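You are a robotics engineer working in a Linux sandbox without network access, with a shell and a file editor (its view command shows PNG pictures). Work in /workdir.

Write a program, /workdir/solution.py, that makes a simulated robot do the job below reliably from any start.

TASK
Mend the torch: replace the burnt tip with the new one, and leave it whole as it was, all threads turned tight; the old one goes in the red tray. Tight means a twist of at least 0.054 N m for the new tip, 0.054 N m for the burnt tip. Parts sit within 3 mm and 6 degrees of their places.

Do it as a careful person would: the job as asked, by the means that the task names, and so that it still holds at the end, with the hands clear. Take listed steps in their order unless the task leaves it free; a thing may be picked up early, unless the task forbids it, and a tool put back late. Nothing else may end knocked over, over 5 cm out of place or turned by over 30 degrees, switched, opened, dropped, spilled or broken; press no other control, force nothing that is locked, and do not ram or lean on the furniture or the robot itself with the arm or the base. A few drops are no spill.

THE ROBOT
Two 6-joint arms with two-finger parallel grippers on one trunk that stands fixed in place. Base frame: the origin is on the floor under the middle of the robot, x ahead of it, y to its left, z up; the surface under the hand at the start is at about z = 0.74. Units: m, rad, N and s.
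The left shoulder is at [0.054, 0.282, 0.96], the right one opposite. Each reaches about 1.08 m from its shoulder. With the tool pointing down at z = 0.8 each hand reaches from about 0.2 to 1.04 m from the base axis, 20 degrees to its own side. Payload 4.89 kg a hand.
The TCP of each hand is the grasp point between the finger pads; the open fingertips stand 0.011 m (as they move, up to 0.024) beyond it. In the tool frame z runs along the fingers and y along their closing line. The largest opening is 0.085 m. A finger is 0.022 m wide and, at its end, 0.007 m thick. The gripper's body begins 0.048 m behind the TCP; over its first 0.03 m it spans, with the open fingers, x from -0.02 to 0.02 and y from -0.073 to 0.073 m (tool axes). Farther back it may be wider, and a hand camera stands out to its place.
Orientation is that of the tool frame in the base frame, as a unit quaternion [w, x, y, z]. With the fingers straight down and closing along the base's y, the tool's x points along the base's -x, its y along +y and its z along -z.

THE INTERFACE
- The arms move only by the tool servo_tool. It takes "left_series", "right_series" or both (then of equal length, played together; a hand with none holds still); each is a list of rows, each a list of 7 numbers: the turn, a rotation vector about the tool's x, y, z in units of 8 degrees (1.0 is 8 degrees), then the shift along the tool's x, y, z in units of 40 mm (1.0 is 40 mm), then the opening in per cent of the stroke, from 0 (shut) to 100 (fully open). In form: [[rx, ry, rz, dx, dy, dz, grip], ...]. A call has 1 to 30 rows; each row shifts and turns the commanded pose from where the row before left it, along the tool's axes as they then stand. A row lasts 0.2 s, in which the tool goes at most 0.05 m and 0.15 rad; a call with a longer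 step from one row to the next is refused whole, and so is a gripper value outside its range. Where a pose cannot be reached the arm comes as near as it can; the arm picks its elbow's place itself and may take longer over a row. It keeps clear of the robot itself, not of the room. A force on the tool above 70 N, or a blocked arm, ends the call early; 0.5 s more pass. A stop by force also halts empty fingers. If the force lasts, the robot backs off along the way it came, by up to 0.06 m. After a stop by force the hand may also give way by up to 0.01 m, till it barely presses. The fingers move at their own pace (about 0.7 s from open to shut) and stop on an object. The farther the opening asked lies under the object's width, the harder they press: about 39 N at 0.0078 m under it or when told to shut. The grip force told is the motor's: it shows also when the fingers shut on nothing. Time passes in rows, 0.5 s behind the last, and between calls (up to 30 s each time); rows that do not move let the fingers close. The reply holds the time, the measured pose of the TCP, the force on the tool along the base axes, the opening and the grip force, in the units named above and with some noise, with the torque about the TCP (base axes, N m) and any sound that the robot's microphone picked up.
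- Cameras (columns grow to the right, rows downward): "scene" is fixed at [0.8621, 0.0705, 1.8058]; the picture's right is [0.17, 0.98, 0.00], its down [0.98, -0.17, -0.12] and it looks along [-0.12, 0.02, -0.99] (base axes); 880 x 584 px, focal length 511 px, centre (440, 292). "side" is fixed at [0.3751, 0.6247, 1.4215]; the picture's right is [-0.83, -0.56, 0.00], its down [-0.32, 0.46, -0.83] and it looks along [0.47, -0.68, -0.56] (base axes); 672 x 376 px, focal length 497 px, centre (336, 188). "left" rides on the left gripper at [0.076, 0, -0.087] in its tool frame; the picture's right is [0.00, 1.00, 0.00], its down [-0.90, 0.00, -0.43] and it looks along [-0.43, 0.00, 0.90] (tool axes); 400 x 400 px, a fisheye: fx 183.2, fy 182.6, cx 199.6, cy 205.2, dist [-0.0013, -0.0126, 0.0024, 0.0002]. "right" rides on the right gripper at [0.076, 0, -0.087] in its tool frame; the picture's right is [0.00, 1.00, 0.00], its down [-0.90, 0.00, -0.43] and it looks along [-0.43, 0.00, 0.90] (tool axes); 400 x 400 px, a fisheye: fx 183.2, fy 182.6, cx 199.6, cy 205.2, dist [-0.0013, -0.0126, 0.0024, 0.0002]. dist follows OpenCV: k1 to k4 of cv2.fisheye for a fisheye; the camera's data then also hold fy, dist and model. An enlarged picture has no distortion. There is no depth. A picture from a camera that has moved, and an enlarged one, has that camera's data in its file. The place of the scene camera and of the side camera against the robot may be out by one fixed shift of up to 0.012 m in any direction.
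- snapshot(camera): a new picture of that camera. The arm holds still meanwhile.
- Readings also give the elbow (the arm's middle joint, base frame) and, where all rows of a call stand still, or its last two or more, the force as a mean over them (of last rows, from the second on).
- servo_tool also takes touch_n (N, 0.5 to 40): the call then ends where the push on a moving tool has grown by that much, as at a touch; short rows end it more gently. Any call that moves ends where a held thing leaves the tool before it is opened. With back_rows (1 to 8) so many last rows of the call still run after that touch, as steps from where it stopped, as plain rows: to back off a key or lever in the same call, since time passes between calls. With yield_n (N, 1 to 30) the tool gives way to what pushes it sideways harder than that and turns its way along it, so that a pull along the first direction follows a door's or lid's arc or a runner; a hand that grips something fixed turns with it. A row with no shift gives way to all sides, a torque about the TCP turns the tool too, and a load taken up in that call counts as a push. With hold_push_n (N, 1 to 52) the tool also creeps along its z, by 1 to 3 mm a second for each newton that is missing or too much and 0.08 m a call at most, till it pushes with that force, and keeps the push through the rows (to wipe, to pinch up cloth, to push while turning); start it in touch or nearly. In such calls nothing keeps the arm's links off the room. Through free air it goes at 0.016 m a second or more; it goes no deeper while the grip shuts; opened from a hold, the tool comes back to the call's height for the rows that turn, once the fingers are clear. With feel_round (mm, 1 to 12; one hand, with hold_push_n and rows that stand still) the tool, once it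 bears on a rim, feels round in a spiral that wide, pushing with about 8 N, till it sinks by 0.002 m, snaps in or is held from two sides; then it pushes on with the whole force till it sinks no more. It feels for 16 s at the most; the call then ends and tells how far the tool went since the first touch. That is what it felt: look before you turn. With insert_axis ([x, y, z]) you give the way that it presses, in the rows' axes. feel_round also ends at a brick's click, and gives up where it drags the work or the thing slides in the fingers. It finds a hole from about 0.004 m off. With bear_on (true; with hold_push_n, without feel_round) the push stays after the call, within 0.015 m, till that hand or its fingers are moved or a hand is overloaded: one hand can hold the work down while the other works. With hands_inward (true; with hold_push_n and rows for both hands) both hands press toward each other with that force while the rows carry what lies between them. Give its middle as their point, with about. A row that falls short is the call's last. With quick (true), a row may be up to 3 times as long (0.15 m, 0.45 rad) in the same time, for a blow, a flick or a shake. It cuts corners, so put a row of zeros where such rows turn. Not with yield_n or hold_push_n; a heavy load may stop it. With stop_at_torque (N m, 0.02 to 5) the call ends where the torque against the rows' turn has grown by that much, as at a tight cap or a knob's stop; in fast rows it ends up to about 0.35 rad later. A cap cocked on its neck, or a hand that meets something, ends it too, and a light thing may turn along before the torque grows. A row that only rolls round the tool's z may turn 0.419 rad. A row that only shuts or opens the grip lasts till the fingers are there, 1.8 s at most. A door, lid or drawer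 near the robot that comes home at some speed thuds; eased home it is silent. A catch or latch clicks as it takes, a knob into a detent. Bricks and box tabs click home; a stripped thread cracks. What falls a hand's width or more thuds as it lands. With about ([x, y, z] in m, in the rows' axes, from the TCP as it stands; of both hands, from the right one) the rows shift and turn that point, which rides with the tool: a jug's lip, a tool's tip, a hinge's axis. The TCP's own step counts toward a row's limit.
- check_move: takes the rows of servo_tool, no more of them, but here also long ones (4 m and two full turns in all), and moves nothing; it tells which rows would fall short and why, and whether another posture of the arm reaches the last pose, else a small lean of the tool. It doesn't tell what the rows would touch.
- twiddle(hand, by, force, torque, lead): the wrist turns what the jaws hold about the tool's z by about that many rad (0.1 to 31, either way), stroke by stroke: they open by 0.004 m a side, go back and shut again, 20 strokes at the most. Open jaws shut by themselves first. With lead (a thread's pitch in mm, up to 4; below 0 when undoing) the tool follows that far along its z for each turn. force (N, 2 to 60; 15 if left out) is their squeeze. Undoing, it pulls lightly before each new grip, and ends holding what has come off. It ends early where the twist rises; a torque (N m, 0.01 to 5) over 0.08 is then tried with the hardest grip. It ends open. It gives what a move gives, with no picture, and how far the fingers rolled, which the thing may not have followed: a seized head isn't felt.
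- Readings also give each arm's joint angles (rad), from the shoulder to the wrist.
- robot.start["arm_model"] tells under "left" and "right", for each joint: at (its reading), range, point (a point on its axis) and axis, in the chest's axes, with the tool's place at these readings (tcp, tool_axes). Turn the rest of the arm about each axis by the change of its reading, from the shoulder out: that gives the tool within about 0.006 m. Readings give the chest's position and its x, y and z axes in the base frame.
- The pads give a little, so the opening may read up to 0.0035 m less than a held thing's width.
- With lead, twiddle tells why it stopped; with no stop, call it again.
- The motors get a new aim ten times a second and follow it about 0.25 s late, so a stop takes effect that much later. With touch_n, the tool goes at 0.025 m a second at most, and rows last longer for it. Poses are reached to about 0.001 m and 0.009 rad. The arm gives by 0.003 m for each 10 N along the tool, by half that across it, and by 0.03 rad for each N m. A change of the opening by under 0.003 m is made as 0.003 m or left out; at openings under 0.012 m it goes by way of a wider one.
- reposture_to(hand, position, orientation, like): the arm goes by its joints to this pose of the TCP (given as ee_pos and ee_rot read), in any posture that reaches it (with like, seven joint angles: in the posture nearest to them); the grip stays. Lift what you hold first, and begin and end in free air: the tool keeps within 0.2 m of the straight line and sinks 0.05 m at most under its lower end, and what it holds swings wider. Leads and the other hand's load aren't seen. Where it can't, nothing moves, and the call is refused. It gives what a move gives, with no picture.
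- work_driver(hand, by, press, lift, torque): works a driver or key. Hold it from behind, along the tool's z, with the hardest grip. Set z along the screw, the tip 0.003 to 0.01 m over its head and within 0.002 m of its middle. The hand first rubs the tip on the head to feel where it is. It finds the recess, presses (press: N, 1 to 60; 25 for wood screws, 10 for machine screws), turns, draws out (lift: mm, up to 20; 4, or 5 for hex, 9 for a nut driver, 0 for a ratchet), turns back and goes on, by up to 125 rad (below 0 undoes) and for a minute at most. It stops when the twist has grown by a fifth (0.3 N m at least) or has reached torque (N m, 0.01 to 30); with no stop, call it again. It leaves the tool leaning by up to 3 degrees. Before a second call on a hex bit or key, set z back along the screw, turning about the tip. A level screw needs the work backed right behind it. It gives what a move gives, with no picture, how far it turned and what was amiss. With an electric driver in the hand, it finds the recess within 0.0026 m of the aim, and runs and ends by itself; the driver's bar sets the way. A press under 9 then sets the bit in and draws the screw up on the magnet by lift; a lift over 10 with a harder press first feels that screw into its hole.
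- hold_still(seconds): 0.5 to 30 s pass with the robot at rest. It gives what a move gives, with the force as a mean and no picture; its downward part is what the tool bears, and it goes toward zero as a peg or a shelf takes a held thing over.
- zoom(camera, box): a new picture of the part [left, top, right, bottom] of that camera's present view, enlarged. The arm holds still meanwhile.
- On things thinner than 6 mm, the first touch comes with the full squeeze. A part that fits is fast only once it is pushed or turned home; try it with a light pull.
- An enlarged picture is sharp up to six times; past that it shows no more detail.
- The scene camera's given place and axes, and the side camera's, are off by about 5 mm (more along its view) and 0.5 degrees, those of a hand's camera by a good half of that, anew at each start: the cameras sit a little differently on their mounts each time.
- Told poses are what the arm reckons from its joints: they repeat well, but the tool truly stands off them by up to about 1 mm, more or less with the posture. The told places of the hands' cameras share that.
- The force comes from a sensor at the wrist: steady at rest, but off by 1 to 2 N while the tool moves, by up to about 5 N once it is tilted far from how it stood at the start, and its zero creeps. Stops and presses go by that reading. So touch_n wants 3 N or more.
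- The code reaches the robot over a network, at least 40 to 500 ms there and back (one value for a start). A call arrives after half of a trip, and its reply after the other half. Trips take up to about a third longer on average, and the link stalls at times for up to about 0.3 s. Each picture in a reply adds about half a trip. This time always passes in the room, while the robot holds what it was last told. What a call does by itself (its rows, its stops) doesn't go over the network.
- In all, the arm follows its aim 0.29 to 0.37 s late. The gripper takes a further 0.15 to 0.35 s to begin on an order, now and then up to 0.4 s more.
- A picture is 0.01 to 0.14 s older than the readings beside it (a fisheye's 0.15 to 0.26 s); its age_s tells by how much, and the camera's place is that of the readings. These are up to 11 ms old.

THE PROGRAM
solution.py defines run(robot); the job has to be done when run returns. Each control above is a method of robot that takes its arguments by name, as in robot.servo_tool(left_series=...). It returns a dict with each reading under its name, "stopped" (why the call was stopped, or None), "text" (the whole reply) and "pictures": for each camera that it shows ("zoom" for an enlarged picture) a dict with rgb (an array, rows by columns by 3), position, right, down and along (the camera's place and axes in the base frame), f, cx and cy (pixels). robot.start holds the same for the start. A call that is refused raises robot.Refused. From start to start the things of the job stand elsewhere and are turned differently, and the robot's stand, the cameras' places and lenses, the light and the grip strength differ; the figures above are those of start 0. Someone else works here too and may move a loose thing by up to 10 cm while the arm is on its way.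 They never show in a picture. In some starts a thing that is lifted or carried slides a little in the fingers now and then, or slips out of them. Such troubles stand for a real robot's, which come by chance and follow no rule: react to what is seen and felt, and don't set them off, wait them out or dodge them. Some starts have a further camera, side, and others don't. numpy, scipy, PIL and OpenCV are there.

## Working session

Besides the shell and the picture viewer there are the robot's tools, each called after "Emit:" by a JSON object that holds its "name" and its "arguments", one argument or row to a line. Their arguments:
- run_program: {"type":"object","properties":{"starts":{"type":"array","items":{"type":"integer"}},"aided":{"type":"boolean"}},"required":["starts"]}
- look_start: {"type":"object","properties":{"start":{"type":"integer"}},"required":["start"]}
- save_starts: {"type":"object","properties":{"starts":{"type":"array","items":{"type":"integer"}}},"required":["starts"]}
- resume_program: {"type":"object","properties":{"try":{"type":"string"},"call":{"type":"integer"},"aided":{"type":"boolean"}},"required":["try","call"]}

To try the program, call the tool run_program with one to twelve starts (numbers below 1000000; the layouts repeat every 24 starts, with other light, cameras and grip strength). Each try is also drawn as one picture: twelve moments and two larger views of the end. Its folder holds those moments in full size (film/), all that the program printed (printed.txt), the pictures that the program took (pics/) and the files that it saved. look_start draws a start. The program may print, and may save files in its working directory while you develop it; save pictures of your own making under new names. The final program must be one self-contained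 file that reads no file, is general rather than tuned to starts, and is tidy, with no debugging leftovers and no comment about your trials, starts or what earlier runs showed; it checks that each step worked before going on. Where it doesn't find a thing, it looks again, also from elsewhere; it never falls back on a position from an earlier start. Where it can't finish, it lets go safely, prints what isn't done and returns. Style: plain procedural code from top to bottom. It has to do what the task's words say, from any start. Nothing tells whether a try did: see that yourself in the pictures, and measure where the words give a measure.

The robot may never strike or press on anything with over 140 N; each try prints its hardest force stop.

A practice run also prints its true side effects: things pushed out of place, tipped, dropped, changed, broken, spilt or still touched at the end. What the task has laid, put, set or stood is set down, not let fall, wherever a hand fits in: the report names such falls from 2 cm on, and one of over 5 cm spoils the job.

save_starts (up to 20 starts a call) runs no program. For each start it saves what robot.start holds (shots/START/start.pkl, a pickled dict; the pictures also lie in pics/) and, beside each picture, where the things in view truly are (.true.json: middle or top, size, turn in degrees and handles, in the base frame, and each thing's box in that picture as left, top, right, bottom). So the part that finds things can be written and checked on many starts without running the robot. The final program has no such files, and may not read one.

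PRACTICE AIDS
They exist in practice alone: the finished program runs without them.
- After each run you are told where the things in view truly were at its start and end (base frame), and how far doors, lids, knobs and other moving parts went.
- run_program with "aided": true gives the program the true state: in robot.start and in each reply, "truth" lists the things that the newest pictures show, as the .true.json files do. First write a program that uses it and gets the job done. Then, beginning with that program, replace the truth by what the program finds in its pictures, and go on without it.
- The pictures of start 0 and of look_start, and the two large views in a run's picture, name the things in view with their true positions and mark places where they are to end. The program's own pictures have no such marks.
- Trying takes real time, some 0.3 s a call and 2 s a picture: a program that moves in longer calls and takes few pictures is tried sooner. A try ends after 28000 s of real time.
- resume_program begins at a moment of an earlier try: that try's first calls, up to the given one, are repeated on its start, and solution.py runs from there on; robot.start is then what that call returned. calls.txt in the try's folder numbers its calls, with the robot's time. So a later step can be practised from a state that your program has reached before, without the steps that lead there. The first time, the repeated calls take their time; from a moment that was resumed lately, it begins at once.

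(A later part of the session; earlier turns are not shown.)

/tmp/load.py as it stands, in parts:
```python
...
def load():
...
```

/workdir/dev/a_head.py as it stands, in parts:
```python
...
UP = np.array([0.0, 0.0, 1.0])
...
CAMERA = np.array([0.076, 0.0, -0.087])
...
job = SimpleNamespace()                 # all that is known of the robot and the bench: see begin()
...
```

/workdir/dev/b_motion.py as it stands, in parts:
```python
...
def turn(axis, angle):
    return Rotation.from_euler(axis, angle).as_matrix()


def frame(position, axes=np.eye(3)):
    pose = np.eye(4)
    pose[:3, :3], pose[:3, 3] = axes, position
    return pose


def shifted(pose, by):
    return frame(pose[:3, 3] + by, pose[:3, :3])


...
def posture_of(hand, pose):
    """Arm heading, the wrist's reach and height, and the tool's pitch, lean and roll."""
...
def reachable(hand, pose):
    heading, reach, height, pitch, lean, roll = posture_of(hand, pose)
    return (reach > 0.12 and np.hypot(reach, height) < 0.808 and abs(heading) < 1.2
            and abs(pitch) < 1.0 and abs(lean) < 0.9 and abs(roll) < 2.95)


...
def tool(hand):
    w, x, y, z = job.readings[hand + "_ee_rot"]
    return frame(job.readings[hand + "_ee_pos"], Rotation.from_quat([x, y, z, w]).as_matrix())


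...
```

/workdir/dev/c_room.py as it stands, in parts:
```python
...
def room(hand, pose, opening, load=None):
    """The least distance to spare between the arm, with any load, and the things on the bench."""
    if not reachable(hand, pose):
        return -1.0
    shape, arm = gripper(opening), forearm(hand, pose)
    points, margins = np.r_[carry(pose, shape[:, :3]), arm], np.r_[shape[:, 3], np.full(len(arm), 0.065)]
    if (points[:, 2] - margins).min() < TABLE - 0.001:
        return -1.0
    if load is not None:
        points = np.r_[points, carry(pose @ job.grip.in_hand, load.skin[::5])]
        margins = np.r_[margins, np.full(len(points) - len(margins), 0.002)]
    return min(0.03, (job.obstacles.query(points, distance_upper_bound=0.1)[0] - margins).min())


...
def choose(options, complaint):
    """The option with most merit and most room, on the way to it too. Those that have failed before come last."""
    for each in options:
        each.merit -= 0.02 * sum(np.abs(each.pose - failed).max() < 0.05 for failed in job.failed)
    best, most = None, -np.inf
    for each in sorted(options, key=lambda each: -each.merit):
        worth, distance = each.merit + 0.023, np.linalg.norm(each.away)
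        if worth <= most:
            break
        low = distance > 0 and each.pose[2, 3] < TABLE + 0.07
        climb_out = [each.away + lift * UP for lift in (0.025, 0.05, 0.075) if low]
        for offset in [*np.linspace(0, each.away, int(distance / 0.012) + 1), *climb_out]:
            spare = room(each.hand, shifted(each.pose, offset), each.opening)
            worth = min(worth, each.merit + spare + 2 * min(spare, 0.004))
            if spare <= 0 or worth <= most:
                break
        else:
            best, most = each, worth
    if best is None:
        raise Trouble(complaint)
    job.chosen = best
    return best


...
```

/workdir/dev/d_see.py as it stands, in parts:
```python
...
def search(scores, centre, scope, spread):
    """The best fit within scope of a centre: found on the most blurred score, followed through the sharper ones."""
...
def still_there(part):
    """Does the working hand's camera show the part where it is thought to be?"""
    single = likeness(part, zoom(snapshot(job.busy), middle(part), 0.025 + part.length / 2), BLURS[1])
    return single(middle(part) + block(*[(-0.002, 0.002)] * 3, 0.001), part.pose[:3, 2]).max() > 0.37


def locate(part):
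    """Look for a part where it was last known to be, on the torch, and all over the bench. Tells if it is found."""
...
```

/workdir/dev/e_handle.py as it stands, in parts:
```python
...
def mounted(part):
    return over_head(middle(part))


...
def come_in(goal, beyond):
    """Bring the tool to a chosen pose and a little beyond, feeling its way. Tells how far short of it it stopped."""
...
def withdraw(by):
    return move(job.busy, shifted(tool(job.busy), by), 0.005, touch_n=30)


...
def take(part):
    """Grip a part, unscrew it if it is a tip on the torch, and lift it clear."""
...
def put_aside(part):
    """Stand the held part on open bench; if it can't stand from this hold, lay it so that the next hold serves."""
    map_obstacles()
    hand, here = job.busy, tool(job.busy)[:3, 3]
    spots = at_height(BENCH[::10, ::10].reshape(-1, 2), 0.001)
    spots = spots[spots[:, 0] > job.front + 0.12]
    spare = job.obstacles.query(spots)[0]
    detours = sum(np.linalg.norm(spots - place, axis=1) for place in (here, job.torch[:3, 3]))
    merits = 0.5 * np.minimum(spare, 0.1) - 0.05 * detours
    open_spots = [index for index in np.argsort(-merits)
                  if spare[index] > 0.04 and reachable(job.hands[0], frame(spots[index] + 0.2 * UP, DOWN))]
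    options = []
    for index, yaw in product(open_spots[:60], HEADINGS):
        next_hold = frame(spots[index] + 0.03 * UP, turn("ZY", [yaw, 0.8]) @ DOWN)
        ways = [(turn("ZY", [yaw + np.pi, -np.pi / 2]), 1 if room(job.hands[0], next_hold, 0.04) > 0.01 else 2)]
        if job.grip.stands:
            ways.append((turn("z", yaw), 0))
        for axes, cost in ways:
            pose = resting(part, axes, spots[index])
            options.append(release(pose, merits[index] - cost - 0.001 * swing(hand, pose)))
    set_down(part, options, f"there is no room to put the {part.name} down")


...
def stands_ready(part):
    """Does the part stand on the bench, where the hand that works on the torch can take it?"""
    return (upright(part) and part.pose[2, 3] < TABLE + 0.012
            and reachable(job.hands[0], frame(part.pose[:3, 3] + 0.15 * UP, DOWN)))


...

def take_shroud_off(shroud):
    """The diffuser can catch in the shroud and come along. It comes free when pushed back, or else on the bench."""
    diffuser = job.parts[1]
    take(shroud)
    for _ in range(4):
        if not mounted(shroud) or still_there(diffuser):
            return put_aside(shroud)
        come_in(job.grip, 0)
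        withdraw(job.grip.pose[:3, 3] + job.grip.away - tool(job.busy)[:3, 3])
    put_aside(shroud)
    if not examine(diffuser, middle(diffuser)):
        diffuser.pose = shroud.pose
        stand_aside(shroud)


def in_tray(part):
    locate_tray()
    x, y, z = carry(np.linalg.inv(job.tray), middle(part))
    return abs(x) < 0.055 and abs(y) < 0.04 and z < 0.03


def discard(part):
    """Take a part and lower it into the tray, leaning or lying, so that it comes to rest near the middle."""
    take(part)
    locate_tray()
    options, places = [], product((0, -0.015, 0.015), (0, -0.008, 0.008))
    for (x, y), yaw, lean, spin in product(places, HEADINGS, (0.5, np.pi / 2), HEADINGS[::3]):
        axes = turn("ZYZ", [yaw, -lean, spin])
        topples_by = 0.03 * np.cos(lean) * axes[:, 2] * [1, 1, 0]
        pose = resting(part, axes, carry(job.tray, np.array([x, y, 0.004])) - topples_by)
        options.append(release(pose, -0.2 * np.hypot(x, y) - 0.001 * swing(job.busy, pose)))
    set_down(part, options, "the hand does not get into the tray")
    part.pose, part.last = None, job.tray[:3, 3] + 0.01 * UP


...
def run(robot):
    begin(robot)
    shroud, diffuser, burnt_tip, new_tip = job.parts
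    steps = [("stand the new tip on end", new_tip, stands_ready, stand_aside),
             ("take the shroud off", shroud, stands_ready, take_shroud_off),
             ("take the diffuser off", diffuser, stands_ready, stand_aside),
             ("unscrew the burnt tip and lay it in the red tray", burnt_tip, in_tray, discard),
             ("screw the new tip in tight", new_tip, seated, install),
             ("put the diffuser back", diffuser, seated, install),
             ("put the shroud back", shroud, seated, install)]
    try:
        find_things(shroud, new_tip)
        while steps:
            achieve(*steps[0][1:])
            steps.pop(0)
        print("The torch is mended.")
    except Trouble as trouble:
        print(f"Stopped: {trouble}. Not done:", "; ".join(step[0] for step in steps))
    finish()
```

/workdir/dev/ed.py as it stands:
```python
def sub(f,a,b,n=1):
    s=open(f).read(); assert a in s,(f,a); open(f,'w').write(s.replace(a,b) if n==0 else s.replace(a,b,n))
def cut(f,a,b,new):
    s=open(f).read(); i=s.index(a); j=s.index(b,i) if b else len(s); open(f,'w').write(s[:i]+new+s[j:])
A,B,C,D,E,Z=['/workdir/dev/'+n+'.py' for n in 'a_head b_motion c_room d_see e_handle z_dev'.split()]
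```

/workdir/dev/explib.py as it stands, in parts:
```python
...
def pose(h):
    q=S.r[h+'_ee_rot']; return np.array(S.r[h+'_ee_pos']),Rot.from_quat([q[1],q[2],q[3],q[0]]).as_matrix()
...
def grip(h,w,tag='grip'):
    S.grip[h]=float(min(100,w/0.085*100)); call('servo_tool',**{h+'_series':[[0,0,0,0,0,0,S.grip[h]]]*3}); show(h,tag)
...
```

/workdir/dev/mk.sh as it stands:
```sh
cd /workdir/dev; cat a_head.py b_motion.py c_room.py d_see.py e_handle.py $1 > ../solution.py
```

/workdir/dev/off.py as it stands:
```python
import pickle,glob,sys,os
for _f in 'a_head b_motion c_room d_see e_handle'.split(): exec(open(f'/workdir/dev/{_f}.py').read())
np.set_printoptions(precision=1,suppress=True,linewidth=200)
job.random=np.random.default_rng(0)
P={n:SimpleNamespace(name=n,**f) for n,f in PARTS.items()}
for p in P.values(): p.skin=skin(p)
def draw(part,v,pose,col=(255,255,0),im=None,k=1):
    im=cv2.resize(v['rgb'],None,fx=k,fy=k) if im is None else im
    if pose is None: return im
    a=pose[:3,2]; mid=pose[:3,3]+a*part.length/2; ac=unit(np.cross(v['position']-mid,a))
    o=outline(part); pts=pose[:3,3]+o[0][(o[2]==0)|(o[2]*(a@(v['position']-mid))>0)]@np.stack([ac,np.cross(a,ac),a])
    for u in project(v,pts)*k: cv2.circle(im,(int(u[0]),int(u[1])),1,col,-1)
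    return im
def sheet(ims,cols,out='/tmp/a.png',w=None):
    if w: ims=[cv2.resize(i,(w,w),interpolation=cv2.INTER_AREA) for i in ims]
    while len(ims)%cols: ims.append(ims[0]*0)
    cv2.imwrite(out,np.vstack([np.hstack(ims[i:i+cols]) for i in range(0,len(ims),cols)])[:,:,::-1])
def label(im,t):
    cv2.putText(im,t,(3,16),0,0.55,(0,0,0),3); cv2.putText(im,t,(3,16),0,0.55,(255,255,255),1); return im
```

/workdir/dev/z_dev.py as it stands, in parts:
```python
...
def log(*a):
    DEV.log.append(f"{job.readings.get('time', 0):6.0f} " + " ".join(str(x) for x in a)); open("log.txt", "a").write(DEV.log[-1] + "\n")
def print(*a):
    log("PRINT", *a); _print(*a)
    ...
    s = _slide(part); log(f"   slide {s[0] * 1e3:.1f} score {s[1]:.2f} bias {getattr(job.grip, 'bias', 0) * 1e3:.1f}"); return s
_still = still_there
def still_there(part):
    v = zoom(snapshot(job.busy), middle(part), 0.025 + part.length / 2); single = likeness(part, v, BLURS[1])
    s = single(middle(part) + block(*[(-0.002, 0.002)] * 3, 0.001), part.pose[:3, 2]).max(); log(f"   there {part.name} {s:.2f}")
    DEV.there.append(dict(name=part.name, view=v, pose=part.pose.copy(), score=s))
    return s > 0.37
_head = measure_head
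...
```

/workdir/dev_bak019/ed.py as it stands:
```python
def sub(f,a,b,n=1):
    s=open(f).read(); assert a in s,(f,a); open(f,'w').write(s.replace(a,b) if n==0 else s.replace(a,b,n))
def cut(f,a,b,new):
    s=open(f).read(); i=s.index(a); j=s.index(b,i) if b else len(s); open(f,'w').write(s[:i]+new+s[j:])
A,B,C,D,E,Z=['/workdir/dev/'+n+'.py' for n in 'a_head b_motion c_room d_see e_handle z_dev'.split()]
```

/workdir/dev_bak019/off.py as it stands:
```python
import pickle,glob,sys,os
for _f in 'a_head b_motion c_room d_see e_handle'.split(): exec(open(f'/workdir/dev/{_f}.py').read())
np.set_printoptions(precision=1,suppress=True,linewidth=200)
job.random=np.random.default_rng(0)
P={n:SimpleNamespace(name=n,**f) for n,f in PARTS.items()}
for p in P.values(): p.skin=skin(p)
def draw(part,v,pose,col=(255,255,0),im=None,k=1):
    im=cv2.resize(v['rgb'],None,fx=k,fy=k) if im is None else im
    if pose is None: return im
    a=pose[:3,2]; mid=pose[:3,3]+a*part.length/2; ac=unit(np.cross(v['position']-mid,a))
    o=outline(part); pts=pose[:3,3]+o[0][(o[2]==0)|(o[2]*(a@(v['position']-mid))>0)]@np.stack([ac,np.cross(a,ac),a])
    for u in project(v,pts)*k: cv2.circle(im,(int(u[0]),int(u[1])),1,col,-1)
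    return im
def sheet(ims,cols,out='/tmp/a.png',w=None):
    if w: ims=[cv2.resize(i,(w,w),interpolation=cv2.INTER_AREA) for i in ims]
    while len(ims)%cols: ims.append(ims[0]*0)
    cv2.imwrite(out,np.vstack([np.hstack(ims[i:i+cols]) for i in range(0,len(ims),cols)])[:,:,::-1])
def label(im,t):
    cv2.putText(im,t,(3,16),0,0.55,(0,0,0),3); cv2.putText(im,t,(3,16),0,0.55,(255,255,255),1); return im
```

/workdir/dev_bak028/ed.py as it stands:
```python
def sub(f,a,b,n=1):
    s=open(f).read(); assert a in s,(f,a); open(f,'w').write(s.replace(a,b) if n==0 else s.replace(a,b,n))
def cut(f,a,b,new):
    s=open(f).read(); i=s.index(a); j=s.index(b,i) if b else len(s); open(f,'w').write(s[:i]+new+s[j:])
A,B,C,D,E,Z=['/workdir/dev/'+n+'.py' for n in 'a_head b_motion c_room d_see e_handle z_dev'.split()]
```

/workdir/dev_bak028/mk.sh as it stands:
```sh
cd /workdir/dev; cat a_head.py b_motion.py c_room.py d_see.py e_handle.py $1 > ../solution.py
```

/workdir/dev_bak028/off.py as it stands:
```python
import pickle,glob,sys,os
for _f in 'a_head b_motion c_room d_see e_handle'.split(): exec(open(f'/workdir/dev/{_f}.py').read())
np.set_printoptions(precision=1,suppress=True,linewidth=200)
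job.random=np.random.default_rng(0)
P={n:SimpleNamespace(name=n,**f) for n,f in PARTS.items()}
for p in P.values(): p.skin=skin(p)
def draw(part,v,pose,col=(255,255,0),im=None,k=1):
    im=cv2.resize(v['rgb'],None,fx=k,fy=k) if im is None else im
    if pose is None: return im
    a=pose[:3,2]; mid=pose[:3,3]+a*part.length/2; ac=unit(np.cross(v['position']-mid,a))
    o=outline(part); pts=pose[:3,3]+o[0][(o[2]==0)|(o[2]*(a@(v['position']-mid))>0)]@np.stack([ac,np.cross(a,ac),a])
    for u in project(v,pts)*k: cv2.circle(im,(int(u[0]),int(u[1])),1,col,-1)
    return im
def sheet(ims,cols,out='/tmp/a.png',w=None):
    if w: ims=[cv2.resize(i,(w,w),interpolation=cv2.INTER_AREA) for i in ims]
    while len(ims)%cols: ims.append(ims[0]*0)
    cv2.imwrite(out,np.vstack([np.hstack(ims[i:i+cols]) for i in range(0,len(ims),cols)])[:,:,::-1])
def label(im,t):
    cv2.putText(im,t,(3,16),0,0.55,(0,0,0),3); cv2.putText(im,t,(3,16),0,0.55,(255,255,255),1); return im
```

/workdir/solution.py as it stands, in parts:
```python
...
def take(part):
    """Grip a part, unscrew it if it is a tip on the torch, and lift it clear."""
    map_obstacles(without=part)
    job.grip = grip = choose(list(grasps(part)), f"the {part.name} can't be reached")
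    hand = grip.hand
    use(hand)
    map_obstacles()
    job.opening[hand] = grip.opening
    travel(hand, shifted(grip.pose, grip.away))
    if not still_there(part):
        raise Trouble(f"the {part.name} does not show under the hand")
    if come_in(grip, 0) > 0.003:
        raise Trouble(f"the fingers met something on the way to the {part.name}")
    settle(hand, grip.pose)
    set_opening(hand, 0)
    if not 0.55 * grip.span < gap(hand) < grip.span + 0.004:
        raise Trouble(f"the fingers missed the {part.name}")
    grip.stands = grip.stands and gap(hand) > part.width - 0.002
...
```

Emit:
{"name": "run_program", "arguments": {
  "starts": [38,39,40,41,42,43,44,45,46,47,48,49],
  "aided": true
}}

```text
start 38: the program ran to its end; ended at 895 s after 375 calls; force stops 0; side effects: none; picture: runs/032_start38/film.png
truly, at the start (base frame, m): new tip middle [0.698, 0.041, 0.746], turned -50.0 degrees; torch shroud middle [0.785, 0.02, 0.87], turned -90.0 degrees; burnt tip middle [0.785, 0.02, 0.879], turned -90.0 degrees; red tray top [0.845, 0.14, 0.744], turned -90.0 degrees
truly, at the end (base frame, m): gas diffuser middle [0.785, 0.019, 0.87], turned -90.0 degrees; new tip middle [0.785, 0.02, 0.879], turned -180.0 degrees; torch shroud middle [0.785, 0.019, 0.87], turned -60.0 degrees; burnt tip middle [0.837, 0.132, 0.75], turned 32.0 degrees; red tray top [0.845, 0.14, 0.744], turned -90.0 degrees
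The torch is mended.

start 39: the program ran to its end; ended at 875 s after 368 calls; force stops 0; side effects: none; picture: runs/032_start39/film.png
truly, at the start (base frame, m): new tip middle [0.722, 0.024, 0.746], turned -148.0 degrees; torch shroud middle [0.835, 0.07, 0.87], turned -90.0 degrees; red tray top [0.895, 0.19, 0.744], turned -90.0 degrees
truly, at the end (base frame, m): new tip middle [0.835, 0.07, 0.879], turned 102.0 degrees; torch shroud middle [0.835, 0.07, 0.87], turned -90.0 degrees; burnt tip middle [0.893, 0.186, 0.75], turned -106.0 degrees; red tray top [0.895, 0.19, 0.744], turned -90.0 degrees
The torch is mended.

start 40: the program ran to its end; ended at 887 s after 316 calls; force stops 0; side effects: none; picture: runs/032_start40/film.png
truly, at the start (base frame, m): new tip middle [0.584, 0.047, 0.746], turned 34.0 degrees; torch shroud middle [0.535, 0.02, 0.87], turned -90.0 degrees; red tray top [0.403, 0.14, 0.744], turned -101.0 degrees; round bush middle [0.525, 0.26, 0.759], turned -90.0 degrees; round bush middle [0.585, 0.26, 0.759], turned -90.0 degrees; upright square tube middle [0.645, 0.345, 0.785], turned -90.0 degrees; square end piece middle [0.545, 0.345, 0.75], turned -90.0 degrees; hexagon boss middle [0.645, 0.26, 0.764], turned -90.0 degrees; red tray middle [0.403, 0.14, 0.755], turned -101.0 degrees; leaflet middle [0.783, -0.021, 0.873], turned -78.0 degrees; slotted foot plate middle [0.605, 0.515, 0.758], turned -90.0 degrees
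truly, at the end (base frame, m): new tip middle [0.571, 0.06, 0.762], turned 0.0 degrees; torch shroud middle [0.452, -0.299, 0.774], turned -120.0 degrees; burnt tip middle [0.535, 0.02, 0.879], turned -90.0 degrees; red tray top [0.403, 0.14, 0.744], turned -101.0 degrees; round bush middle [0.525, 0.26, 0.759], turned -90.0 degrees; square end piece middle [0.545, 0.345, 0.75], turned -90.0 degrees; red tray middle [0.403, 0.14, 0.755], turned -101.0 degrees
Trying again: the left arm did not get where it was sent (stopped in row 5 (left hand): the held thing left the tool; the commanded pose is now the measured one)
Trying again: the new tip is no longer in the fingers
Stopped: the diffuser did not get to its place. Not done: take the diffuser off; unscrew the burnt tip and lay it in the red tray; screw the new tip in tight; put the diffuser back; put the shroud back

start 41: the program ran to its end; ended at 1135 s after 395 calls; force stops 0; side effects: none; picture: runs/032_start41/film.png
truly, at the start (base frame, m): new tip middle [0.744, 0.329, 0.746], turned 9.0 degrees; torch shroud middle [0.835, 0.12, 0.87], turned -90.0 degrees; red tray top [0.725, 0.176, 0.744], turned -73.0 degrees; red tray middle [0.725, 0.176, 0.755], turned -73.0 degrees; round bush middle [0.825, 0.36, 0.759], turned -90.0 degrees
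truly, at the end (base frame, m): new tip middle [0.835, 0.12, 0.879], turned 153.0 degrees; torch shroud middle [0.835, 0.12, 0.87], turned -60.0 degrees; burnt tip middle [0.721, 0.183, 0.75], turned -64.0 degrees; red tray top [0.725, 0.176, 0.744], turned -73.0 degrees
The torch is mended.

start 42: the program ran to its end; ended at 1020 s after 406 calls; force stops 0; side effects: none; picture: runs/032_start42/film.png
truly, at the start (base frame, m): gas diffuser middle [0.785, 0.07, 0.87], turned -90.0 degrees; new tip middle [0.674, 0.093, 0.746], turned 178.0 degrees; torch shroud middle [0.785, 0.07, 0.87], turned -90.0 degrees; burnt tip middle [0.785, 0.07, 0.879], turned -90.0 degrees; red tray top [0.814, 0.147, 0.744], turned 82.0 degrees; round bush middle [0.775, 0.31, 0.759], turned -90.0 degrees; square end piece middle [0.795, 0.395, 0.75], turned -90.0 degrees; round bush middle [0.835, 0.31, 0.759], turned -90.0 degrees; upright square tube middle [0.895, 0.395, 0.785], turned -90.0 degrees; hexagon boss middle [0.895, 0.31, 0.764], turned -90.0 degrees; red tray middle [0.814, 0.147, 0.755], turned 82.0 degrees
truly, at the end (base frame, m): gas diffuser middle [0.785, 0.07, 0.87], turned -89.0 degrees; new tip middle [0.785, 0.07, 0.879], turned 74.0 degrees; torch shroud middle [0.785, 0.07, 0.87], turned -89.0 degrees; burnt tip middle [0.802, 0.147, 0.75], turned 103.0 degrees; red tray top [0.814, 0.147, 0.744], turned 82.0 degrees
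Trying again: the new tip does not show under the hand
The torch is mended.

start 43: the program ran to its end; ended at 914 s after 376 calls; force stops 0; side effects: none; picture: runs/032_start43/film.png
truly, at the start (base frame, m): new tip middle [0.615, 0.263, 0.746], turned -105.0 degrees; torch shroud middle [0.785, 0.12, 0.87], turned -90.0 degrees; red tray top [0.824, 0.235, 0.744], turned -105.0 degrees; round bush middle [0.775, 0.36, 0.759], turned -90.0 degrees
truly, at the end (base frame, m): gas diffuser middle [0.785, 0.12, 0.87], turned -90.0 degrees; new tip middle [0.785, 0.12, 0.879], turned 90.0 degrees; torch shroud middle [0.785, 0.12, 0.87], turned -90.0 degrees; burnt tip middle [0.823, 0.248, 0.75], turned 77.0 degrees; red tray top [0.824, 0.235, 0.744], turned -105.0 degrees
The torch is mended.

start 44: the program ran to its end; ended at 971 s after 363 calls; force stops 0; side effects: none; picture: runs/032_start44/film.png
truly, at the start (base frame, m): new tip middle [0.643, -0.118, 0.746], turned -46.0 degrees; torch shroud middle [0.785, -0.08, 0.87], turned -90.0 degrees; burnt tip middle [0.785, -0.08, 0.879], turned -90.0 degrees; red tray top [0.852, 0.014, 0.744], turned 75.0 degrees; round bush middle [0.775, 0.16, 0.759], turned -90.0 degrees; square end piece middle [0.795, 0.245, 0.75], turned -90.0 degrees; round bush middle [0.835, 0.16, 0.759], turned -90.0 degrees; upright square tube middle [0.895, 0.245, 0.785], turned -90.0 degrees; hexagon boss middle [0.895, 0.16, 0.764], turned -90.0 degrees
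truly, at the end (base frame, m): gas diffuser middle [0.785, -0.08, 0.87], turned -90.0 degrees; new tip middle [0.785, -0.08, 0.879], turned -150.0 degrees; torch shroud middle [0.785, -0.08, 0.87], turned -91.0 degrees; burnt tip middle [0.849, 0.015, 0.75], turned 70.0 degrees; red tray top [0.852, 0.014, 0.744], turned 75.0 degrees
The torch is mended.

start 45: the program ran to its end; ended at 1002 s after 400 calls; force stops 0; side effects: none; picture: runs/032_start45/film.png
truly, at the start (base frame, m): gas diffuser middle [0.785, -0.08, 0.87], turned -90.0 degrees; new tip middle [0.795, 0.093, 0.746], turned 35.0 degrees; torch shroud middle [0.785, -0.08, 0.87], turned -90.0 degrees; burnt tip middle [0.785, -0.08, 0.879], turned -90.0 degrees; red tray top [0.863, -0.024, 0.744], turned 87.0 degrees; round bush middle [0.775, 0.16, 0.759], turned -90.0 degrees
truly, at the end (base frame, m): gas diffuser middle [0.784, -0.08, 0.87], turned -53.0 degrees; new tip middle [0.785, -0.08, 0.879], turned -90.0 degrees; torch shroud middle [0.785, -0.08, 0.87], turned -90.0 degrees; burnt tip middle [0.857, -0.028, 0.75], turned 176.0 degrees; red tray top [0.863, -0.024, 0.744], turned 87.0 degrees
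The torch is mended.

start 46: the program ran to its end; ended at 632 s after 225 calls; force stops 0; side effects: none; picture: runs/032_start46/film.png
truly, at the start (base frame, m): new tip middle [0.66, 0.002, 0.746], turned -48.0 degrees; torch shroud middle [0.835, 0.02, 0.87], turned -90.0 degrees; burnt tip middle [0.835, 0.02, 0.879], turned -90.0 degrees; red tray top [0.87, 0.092, 0.744], turned -93.0 degrees
truly, at the end (base frame, m): gas diffuser middle [0.69, -0.121, 0.757], turned -90.0 degrees; new tip middle [0.69, -0.001, 0.762], turned 150.0 degrees; torch shroud middle [0.66, 0.12, 0.774], turned -90.0 degrees; burnt tip middle [0.735, 0.152, 0.746], turned 65.0 degrees; red tray top [0.87, 0.092, 0.744], turned -93.0 degrees; round bush middle [0.825, 0.26, 0.759], turned -90.0 degrees; red tray middle [0.87, 0.092, 0.755], turned -93.0 degrees; round bush middle [0.885, 0.26, 0.759], turned -90.0 degrees; square end piece middle [0.845, 0.345, 0.75], turned -90.0 degrees; hexagon boss middle [0.945, 0.26, 0.764], turned -90.0 degrees; upright square tube middle [0.945, 0.345, 0.785], turned -90.0 degrees; leaflet middle [1.127, 0.004, 0.873], turned -82.0 degrees; slotted foot plate middle [0.905, 0.515, 0.758], turned -90.0 degrees
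Trying again: the arm finds no clear way
Trying again: the arm finds no clear way
Trying again: the arm finds no clear way
Trying again: the arm finds no clear way
Trying again: the arm finds no clear way
Trying again: the arm finds no clear way
Trying again: the arm finds no clear way
Trying again: the arm finds no clear way
Trying again: the arm finds no clear way
Trying again: the arm finds no clear way
Trying again: the arm finds no clear way
Trying again: the arm finds no clear way
Trying again: the arm finds no clear way
Trying again: the arm finds no clear way
Trying again: the arm finds no clear way
Trying again: the arm finds no clear way
Stopped: the burnt tip did not get to its place. Not done: unscrew the burnt tip and lay it in the red tray; screw the new tip in tight; put the diffuser back; put the shroud back

start 47: the program ran to its end; ended at 992 s after 409 calls; force stops 0; side effects: none; picture: runs/032_start47/film.png
truly, at the start (base frame, m): gas diffuser middle [0.735, -0.03, 0.87], turned -90.0 degrees; new tip middle [0.644, -0.007, 0.746], turned 176.0 degrees; torch shroud middle [0.735, -0.03, 0.87], turned -90.0 degrees; burnt tip middle [0.735, -0.03, 0.879], turned -90.0 degrees; red tray top [0.806, 0.056, 0.744], turned 50.0 degrees
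truly, at the end (base frame, m): gas diffuser middle [0.735, -0.03, 0.87], turned -104.0 degrees; new tip middle [0.735, -0.03, 0.879], turned -77.0 degrees; torch shroud middle [0.735, -0.03, 0.87], turned -90.0 degrees; burnt tip middle [0.813, 0.056, 0.75], turned 139.0 degrees; red tray top [0.806, 0.056, 0.744], turned 50.0 degrees
Trying again: the new tip is no longer in the fingers
Trying again: the fingers missed the new tip
The torch is mended.

start 48: the program ran to its end; ended at 1137 s after 443 calls; force stops 0; side effects: none; picture: runs/032_start48/film.png
truly, at the start (base frame, m): new tip middle [0.817, 0.053, 0.746], turned -54.0 degrees; torch shroud middle [0.785, 0.02, 0.87], turned -90.0 degrees; red tray top [0.809, 0.172, 0.744], turned 93.0 degrees
truly, at the end (base frame, m): new tip middle [0.785, 0.02, 0.879], turned 180.0 degrees; torch shroud middle [0.785, 0.02, 0.87], turned -90.0 degrees; burnt tip middle [0.802, 0.176, 0.75], turned -31.0 degrees; red tray top [0.809, 0.172, 0.744], turned 93.0 degrees
The torch is mended.

start 49: the program ran to its end; ended at 930 s after 405 calls; force stops 0; side effects: none; picture: runs/032_start49/film.png
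truly, at the start (base frame, m): new tip middle [0.678, 0.101, 0.746], turned 5.0 degrees; torch shroud middle [0.785, -0.03, 0.87], turned -90.0 degrees; red tray top [0.854, 0.026, 0.744], turned -99.0 degrees; round bush middle [0.775, 0.21, 0.759], turned -90.0 degrees
truly, at the end (base frame, m): gas diffuser middle [0.785, -0.03, 0.87], turned -89.0 degrees; new tip middle [0.785, -0.03, 0.879], turned 162.0 degrees; torch shroud middle [0.785, -0.03, 0.87], turned -89.0 degrees; burnt tip middle [0.877, 0.023, 0.75], turned -99.0 degrees; red tray top [0.854, 0.026, 0.744], turned -99.0 degrees
The torch is mended.
```

```bash
cd /workdir; cut -c1-170 runs/032_start40/log.txt | grep -v "FIT BAD"
```

```text
    26 survey 0
   115 head True left moved [-2.9 -4.2] mount [-0.4 -0.6  2.6] + [-1.7  0.2 -0.8] err [-0.9 -0.2]
   137    travel rows 40 room ends 28 4 least 4.4 cpu 2.6
   137 fit new tip 0.98 err [-1.3  0.   0.5] yaw 35/34.0 tilt 90/90 at [584.  47. 746.]
   137 take new tip
   137    grip left span 0.012 open 0.038 stands False room 9.4 away [ 0.  0. 50.] axis in hand [-84.2  -0.  -54. ] cpu 14
   166    travel rows 37 room ends 5 23 least 5.4 cpu 2.1
   166    there new tip 0.97
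   184    held left new tip gap 0.0128 off(tool) [-2.5  0.6  1.5] tilt 87/90 tcp [587.4  49.4 818.6]
   184 put_aside new tip
   193    stop: servo_tool stopped in row 5 (left hand): the held thing left the tool; the commanded pose is now the measured one z 0.9394 gap 0.0
   193 PRINT Trying again: the left arm did not get where it was sent (stopped in row 5 (left hand): the held thing left the tool; the commanded pose is now the measured 
   222 fit new tip 1.03 err [-0.9 -0.2  0.5] yaw 66/-25.0 tilt 90/90 at [587.  78. 746.]
   222 take new tip
   222    grip left span 0.012 open 0.028 stands True room 2.9 away [ 0.  0. 50.] axis in hand [-71.1  -0.  -70.3] cpu 0
   240    there new tip 0.98
   258    stop: servo_tool stopped in row 6 (left hand): the held thing left the tool; the commanded pose is now the measured one z 0.7933 gap 0.0
   258    held left new tip gap 0.0 off(tool) [-16.8 -26.1  21.4] tilt 90/90 tcp [589.5  84.4 793.3]
   258 PRINT Trying again: the new tip is no longer in the fingers
   279 fit new tip 1.02 err [-0.6 -0.1  0.5] yaw 65/155.0 tilt 90/90 at [609.  64. 746.]
   279 take new tip
   279    grip left span 0.012 open 0.028 stands False room 13.7 away [ 0.  0. 50.] axis in hand [-100.   -0.    0.] cpu 0
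   296    there new tip 1.02
   312    held left new tip gap 0.014 off(tool) [ 0.4 -0.1  0. ] tilt 90/90 tcp [608.4  63.  815.5]
   312 put_aside new tip
   322    held left new tip gap 0.014 off(tool) [ 0.6  0.3 -0.6] tilt 90/90 tcp [569.4 151.7 816.9]
   329    held left new tip gap 0.014 off(tool) [ 1.   0.2 -0.7] tilt 90/90 tcp [569.6 151.3 765.8]
   346 fit new tip 1.02 err [-0.7 -0.4  0.5] yaw -60/30.0 tilt 90/90 at [571. 152. 746.]
   346 take new tip
   346    grip left span 0.012 open 0.028 stands True room 10.9 away [ 0.  0. 50.] axis in hand [-71.1  -0.  -70.3] cpu 0
   359    there new tip 0.95
   374    held left new tip gap 0.014 off(tool) [ 0.2  0.4 -0.2] tilt 90/90 tcp [573.5 145.5 816.1]
   374 put_aside new tip
   389    held left new tip gap 0.014 off(tool) [-0.2 -0.1 -0.1] tilt 0/1 tcp [579.3  77.5 820.4]
   397    held left new tip gap 0.014 off(tool) [-0.6  0.4 -0.1] tilt 0/1 tcp [580.9  78.1 769. ]
   414 fit new tip 0.96 err [-0.7  0.4  0. ] yaw 180/0.0 tilt 0/0 at [571.  60. 762.]
   436 fit shroud 1.12 err [-1.   0.  -0.5] yaw 0/-90.0 tilt 0/0 at [535.  20. 870.]
   436 take shroud
   436    grip left span 0.027 open 0.043 stands True room 8.4 away [ 0.  0. 80.] axis in hand [  -0.   -0. -100.] cpu 0
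   444    there shroud 0.80
   460    slide 4.3 score 0.79 bias 0.0
   465    held left shroud gap 0.0268 off(tool) [0.8 0.3 0. ] tilt 1/0 tcp [533.4  19.4 956.5]
   465    slide 3.5 score 0.79 bias 4.3
   465    there diffuser 0.47
   465 put_aside shroud
   477    held left shroud gap 0.0268 off(tool) [ 2.2 -0.4 -0.2] tilt 0/1 tcp [ 451.3 -301.4  834.3]
   477    slide 4.0 score 0.77 bias 4.3
   482    held left shroud gap 0.0268 off(tool) [ 1.2 -0.1  0.7] tilt 0/0 tcp [ 451.  -299.7  798.2]
   482    slide 3.3 score 0.78 bias 4.3
   499 fit shroud 1.07 err [-1.1 -0.6  0.5] yaw -0/-120.0 tilt 0/0 at [ 452. -299.  774.]
   517 fit diffuser 0.29 err [ 95.6 309.5 115.4] yaw -0/-120.0 tilt 0/0 at [ 452. -299.  757.]
   529 fit diffuser 0.32 err [ 92.3 333.2 111.8] yaw 180/-120.0 tilt 0/0 at [ 452. -299.  757.]
   529 survey 0
   612 fit diffuser 0.23 err [-2.7 -6.8 15.4] yaw 180/-120.0 tilt 0/0 at [ 452. -299.  757.]
   643 fit diffuser 0.19 err [134.6 360.    0. ] yaw 0/-120.0 tilt 0/0 at [ 452. -299.  757.]
   643 survey 0.06
   725 fit diffuser 0.24 err [-2.6 -7.  15.5] yaw -0/-120.0 tilt 0/0 at [ 452. -299.  757.]
   756 fit diffuser 0.20 err [127.9 365.5  -7. ] yaw -168/-120.0 tilt 90/0 at [ 452. -299.  757.]
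   756 survey 0.12
   841 fit diffuser 0.23 err [-2.8 -6.7  9.3] yaw 0/-120.0 tilt 0/0 at [ 452. -299.  757.]
   872 fit diffuser 0.21 err [124.2 346.6  11.5] yaw 180/-120.0 tilt 0/0 at [ 452. -299.  757.]
   872 PRINT Stopped: the diffuser did not get to its place. Not done: take the diffuser off; unscrew the burnt tip and lay it in the red tray; screw the new tip in tight
   887 end cpu 161
```

```bash
cd /workdir; cut -c1-170 runs/032_start46/log.txt | grep -v "FIT BAD" | sed -n 38,75p
```

```text
   356 fit diffuser 0.94 err [-0.2 -0.2  0. ] yaw 0/-90.0 tilt 0/0 at [ 690. -121.  757.]
   370 fit burnt tip 1.05 err [ 0.3 -0.2  0.5] yaw -0/-90.0 tilt 0/0 at [835.  20. 879.]
   382 tray moved [-3.  0.] err [-0.  1.]
   382 discard burnt tip
   382 take burnt tip
   382    grip left span 0.012 open 0.028 stands True room 9.4 away [ 0.  0. 80.] axis in hand [   0.   -0. -100.] cpu 0
   388    there burnt tip 1.03
   401    slide 3.8 score 0.52 bias 0.0
   528    stop: twiddle it has come off its thread and is still held z 0.9039 gap 0.0141
   532    held left burnt tip gap 0.0141 off(tool) [0.4 0.5 0.2] tilt 1/0 tcp [835.2  19.5 983.2]
   532    slide 3.5 score 0.74 bias 3.8
   539    travel rows 23 room ends -1000 30 least -1000.0 cpu 0.4
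   539 PRINT Trying again: the arm finds no clear way
   542 put_aside burnt tip
   542 PRINT Trying again: the arm finds no clear way
   546 put_aside burnt tip
   546 PRINT Trying again: the arm finds no clear way
   550 put_aside burnt tip
   550 PRINT Trying again: the arm finds no clear way
   554 put_aside burnt tip
   554 PRINT Trying again: the arm finds no clear way
   559 put_aside burnt tip
   559 PRINT Trying again: the arm finds no clear way
   564 put_aside burnt tip
   564 PRINT Trying again: the arm finds no clear way
   569 put_aside burnt tip
   569 PRINT Trying again: the arm finds no clear way
   575 put_aside burnt tip
   575 PRINT Trying again: the arm finds no clear way
   579 put_aside burnt tip
   579 PRINT Trying again: the arm finds no clear way
   585 put_aside burnt tip
   585 PRINT Trying again: the arm finds no clear way
   589 put_aside burnt tip
   589 PRINT Trying again: the arm finds no clear way
   595 put_aside burnt tip
   595 PRINT Trying again: the arm finds no clear way
   599 put_aside burnt tip
```

View /workdir/runs/032_start40/film.png

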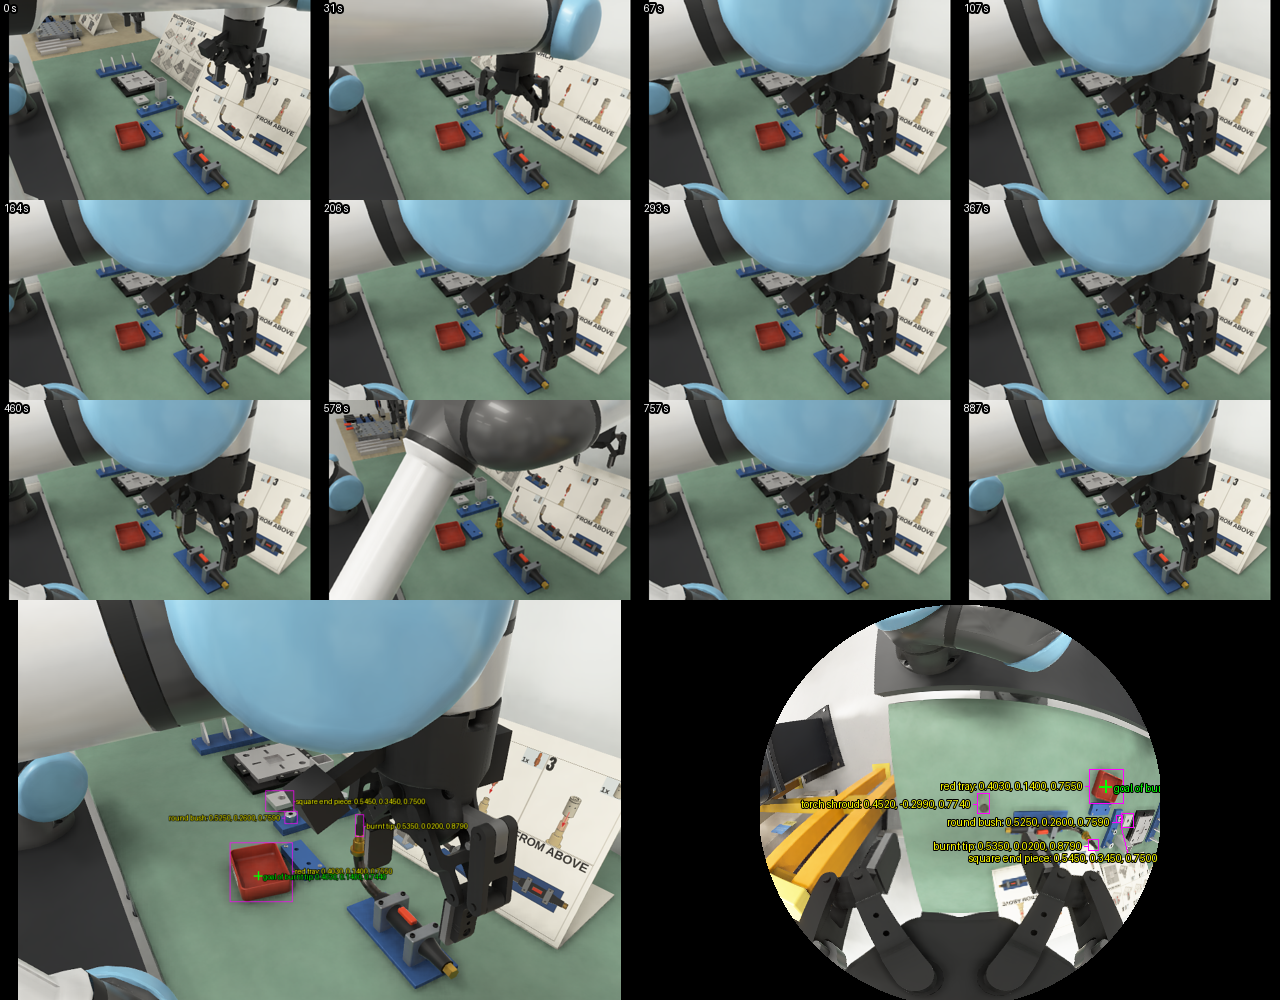

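```bash
cd /workdir; cat > /tmp/t.py <<'E'
exec(open('/workdir/dev/off.py').read())
import json,re
f=sorted(glob.glob('/workdir/runs/032_start46/pics/*_left.json'))[-3:]
for x in f:
    j=json.load(open(x)); j=j.get('camera',j)
    cam=np.array([j['right'],j['down'],j['along']]).T; ct=np.array([[0,1,0],[-0.9018,0,-0.432],[-0.432,0,0.9018]]).T
    R=Rotation.from_matrix(cam@ct.T).as_matrix(); pose=frame(np.array(j['position'])-R@CAMERA,R)
    print(x[-14:],pose[:3,3]*1e3,np.round(posture_of('left',pose),3).tolist(),reachable('left',pose))
sc={}
for x in glob.glob('/workdir/runs/0[23]*/log.txt'):
    L=open(x).read().split('\n')
    for i,l in enumerate(L):
        m=re.search(r'there (.*) (-?\d\.\d\d)',l)
        if m:
            k=m.group(1)+(' (under shroud)' if m.group(1)=='diffuser' and 'grip' not in ''.join(L[i-2:i]) else '')
            sc.setdefault(k,[]).append((float(m.group(2)),x[14:25]))
for k,v in sc.items(): print(k,len(v),[f"{a} {b.strip('/lo')}" for a,b in sorted(v) if a<0.8])
E
python3 /tmp/t.py
```

```text
/237_left.json [835.6  18.7 982.7] [-0.324, 0.764, 0.265, 0.006, 0.002, 2.597] False
/239_left.json [835.6  18.7 982.7] [-0.324, 0.764, 0.265, 0.006, 0.002, 2.597] False
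/242_left.json [742.9 144.  862.4] [-0.17, 0.526, 0.077, -0.442, -0.092, 2.954] False
new tip 129 ['0.09 032_start42', '0.45 028_start30']
shroud 110 ['0.75 027_start25', '0.79 023_start11']
diffuser (under shroud) 49 ['0.29 022_start1', '0.35 028_start28', '0.35 028_start28', '0.35 028_start28', '0.41 028_start28', '0.45 028_start35', '0.47 032_start40', '0.75 026_start19', '0.76 022_start3', '0.77 023_start15']
diffuser 92 ['0.68 026_start19', '0.74 032_start41', '0.77 032_start39']
burnt tip 45 []
```

```bash
cd /workdir; cat > /tmp/e.py <<'E'
exec(open('/workdir/dev/ed.py').read())
sub(C,'''    if not reachable(hand, pose):
        return -1.0
    shape, arm''','''    shape, arm''')
sub(C,'''            spare = room(each.hand, shifted(each.pose, offset), each.opening)
''','''            pose = shifted(each.pose, offset)
            spare = room(each.hand, pose, each.opening) if reachable(each.hand, pose) else -1.0
''')
sub(E,'''        ways = [(turn("ZY", [yaw + np.pi, -np.pi / 2]), 1 if room(job.hands[0], next_hold, 0.04) > 0.01 else 2)]
''','''        serves = reachable(job.hands[0], next_hold) and room(job.hands[0], next_hold, 0.04) > 0.01
        ways = [(turn("ZY", [yaw + np.pi, -np.pi / 2]), 1 if serves else 2)]
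''')
cut(E,'def take_shroud_off(shroud):','def in_tray(part):','''def bares_diffuser(shroud):
    """Does the shroud stand on the bench, and does the diffuser show? If it shows nowhere, it is still inside."""
    diffuser = job.parts[1]
    if not stands_ready(shroud):
        return False
    if locate(diffuser):
        return True
    diffuser.pose = shroud.pose
    return False


def take_shroud_off(shroud):
    """The diffuser can catch in the shroud and come along. It comes free when pushed back, or else on the bench."""
    take(shroud)
    for _ in range(4):
        if not mounted(shroud) or still_there(job.parts[1]):
            break
        come_in(job.grip, 0)
        withdraw(job.grip.pose[:3, 3] + job.grip.away - tool(job.busy)[:3, 3])
    put_aside(shroud)


''')
sub(E,'shroud, stands_ready, take_shroud_off','shroud, bares_diffuser, take_shroud_off')
sub(E,'''    return abs(x) < 0.055 and abs(y) < 0.04 and z < 0.03''','''    return part.home and abs(x) < 0.055 and abs(y) < 0.04 and z < 0.03''')
sub(E,'''    part.pose, part.last = None, job.tray[:3, 3] + 0.01 * UP''','''    part.pose, part.last, part.home = None, job.tray[:3, 3] + 0.01 * UP, True''')
sub(D,'''.max() > 0.37''','''.max() > 0.55''')
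sub(Z,'''return s > 0.37''','''return s > 0.55''')
E
python3 /tmp/e.py; grep -n "room(" dev/[a-e]_*.py | cut -c1-150; cut -c1-170 runs/032_start47/log.txt | grep -v "FIT BAD" | sed -n 1,32p;  cut -c1-170 runs/028_start30/log.txt | grep -B4 -A3 "there new tip 0.45"
```

```text
dev/c_room.py:86:def room(hand, pose, opening, load=None):
dev/c_room.py:116:            spare = room(each.hand, pose, each.opening) if reachable(each.hand, pose) else -1.0
dev/c_room.py:139:    def least_room(poses):
dev/c_room.py:140:        return min(0.02, *(min(room(hand, pose, opening, job.held), pose[2, 3] - TABLE - 0.06) for pose in poses))
dev/c_room.py:142:    wanted = np.array([least_room([start]), 0.02, least_room([goal])])
dev/c_room.py:148:        spare = np.array([least_room(sweep(hand, *leg, 0.01)) for leg in legs])
dev/e_handle.py:193:        serves = reachable(job.hands[0], next_hold) and room(job.hands[0], next_hold, 0.04) > 0.01
    25 survey 0
   115 head True right moved [-0.1 -2.9] mount [ 4.8  0.4 -3.1] + [-1.4 -0.3 -0.7] err [-0.1  0.1]
   129 fit new tip 1.04 err [0.2 0.  0.5] yaw 176/176.0 tilt 90/90 at [644.  -7. 746.]
   129 take new tip
   129    grip right span 0.012 open 0.028 stands True room 23.0 away [ 0.  0. 50.] axis in hand [ 71.1   0.  -70.3] cpu 0
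   138    there new tip 1.09
   149    stop: servo_tool stopped in row 8 (right hand): the held thing left the tool; the commanded pose is now the measured one z 0.8016 gap 0.0
   149    held right new tip gap 0.0 off(tool) [ 19.6 -32.3  30.9] tilt 90/90 tcp [636.4  -6.3 801.6]
   149 PRINT Trying again: the new tip is no longer in the fingers
   166    travel rows 30 room ends 30 7 least 7.5 cpu 1.2
   166 fit new tip 1.03 err [ 0.3 -0.2  0.5] yaw -168/102.0 tilt 90/90 at [650. -40. 746.]
   166 take new tip
   166    grip right span 0.012 open 0.028 stands True room 24.6 away [ 0.  0. 50.] axis in hand [ 71.1   0.  -70.3] cpu 0
   180    there new tip 1.11
   192 PRINT Trying again: the fingers missed the new tip
   213    travel rows 38 room ends 30 3 least 2.6 cpu 2.2
   213 fit new tip 0.61 err [-15.2  -2.4  10.1] yaw -169/101.0 tilt 52/90 at [698. -14. 746.]
   226    travel rows 39 room ends 3 13 least 2.5 cpu 2.1
   234    travel rows 26 room ends 13 7 least 6.7 cpu 1.0
   234 fit new tip 1.02 err [0.1 0.1 0.5] yaw -170/101.0 tilt 90/90 at [698. -14. 746.]
   234 take new tip
   234    grip right span 0.012 open 0.028 stands True room 10.8 away [-34.6  -6.4  35.5] axis in hand [-71.1  -0.  -70.3] cpu 0
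   256    travel rows 68 room ends 7 30 least 7.0 cpu 3.4
   256    there new tip 0.98
   272    held right new tip gap 0.0139 off(tool) [-1.8 -0.1  1.9] tilt 90/95 tcp [656.6 -21.4 801.9]
   272 put_aside new tip
   285    held right new tip gap 0.0139 off(tool) [-1.4  0.2  1. ] tilt 0/5 tcp [581.  -40.1 820.1]
   291    held right new tip gap 0.0139 off(tool) [-1.4 -0.2  1.7] tilt 0/5 tcp [582.5 -40.2 769.7]
   306 fit new tip 0.95 err [0.1 0.7 0. ] yaw -0/-91.0 tilt 0/0 at [600. -30. 762.]
   322 fit shroud 1.15 err [ 0.1  0.1 -0.3] yaw 180/-90.0 tilt 0/0 at [735. -30. 870.]
   322 take shroud
   322    grip right span 0.027 open 0.043 stands True room 8.9 away [ 0.  0. 80.] axis in hand [   0.    0. -100.] cpu 0
   123 head True left moved [-1.5 -2. ] mount [-1.6  1.1  0.6] + [-2.  -0.1 -0.9] err [ 0.5 -0. ]
   147 fit new tip 0.94 err [ 0.6  0.5 -0.1] yaw -66/-10.0 tilt 90/90 at [875. -20. 754.]
   147 take new tip
   147    grip right span 0.044 open 0.06 stands False room 2.1 away [ 0.  0. 50.] axis in hand [-27.5 -96.1   2.5] cpu 24
   197    there new tip 0.45
   214    held right new tip gap 0.0436 off(tool) [ 0.4  1.  -0.5] tilt 90/90 tcp [878.1 -19.6 822. ]
   214 put_aside new tip
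   223    held right new tip gap 0.0436 off(tool) [ 0.3  0.6 -0.4] tilt 90/90 tcp [692.   61.1 816. ]
```

```bash
cd /workdir; cat > /tmp/e.py <<'E'
exec(open('/workdir/dev/ed.py').read())
sub(D,'''def still_there(part):
    """Does the working hand's camera show the part where it is thought to be?"""''','''def shows(part):
    """How clearly the working hand's camera shows the part where it is thought to be."""''')
sub(D,'''.max() > 0.55''','''.max()''')
sub(E,'''if not still_there(part):''','''if shows(part) < 0.3:''')
sub(E,'''still_there(job.parts[1]):''','''shows(job.parts[1]) > 0.6:''')
sub(Z,'''_still = still_there
def still_there(part):''','''def shows(part):''')
sub(Z,'''return s > 0.55''','''return s''')
E
python3 /tmp/e.py; grep -n "still_there" dev/[a-ez]_*.py; sh dev/mk.sh z_dev.py; python3 -c "import ast;ast.parse(open('/workdir/solution.py').read())"
```

```text
(no output)
```

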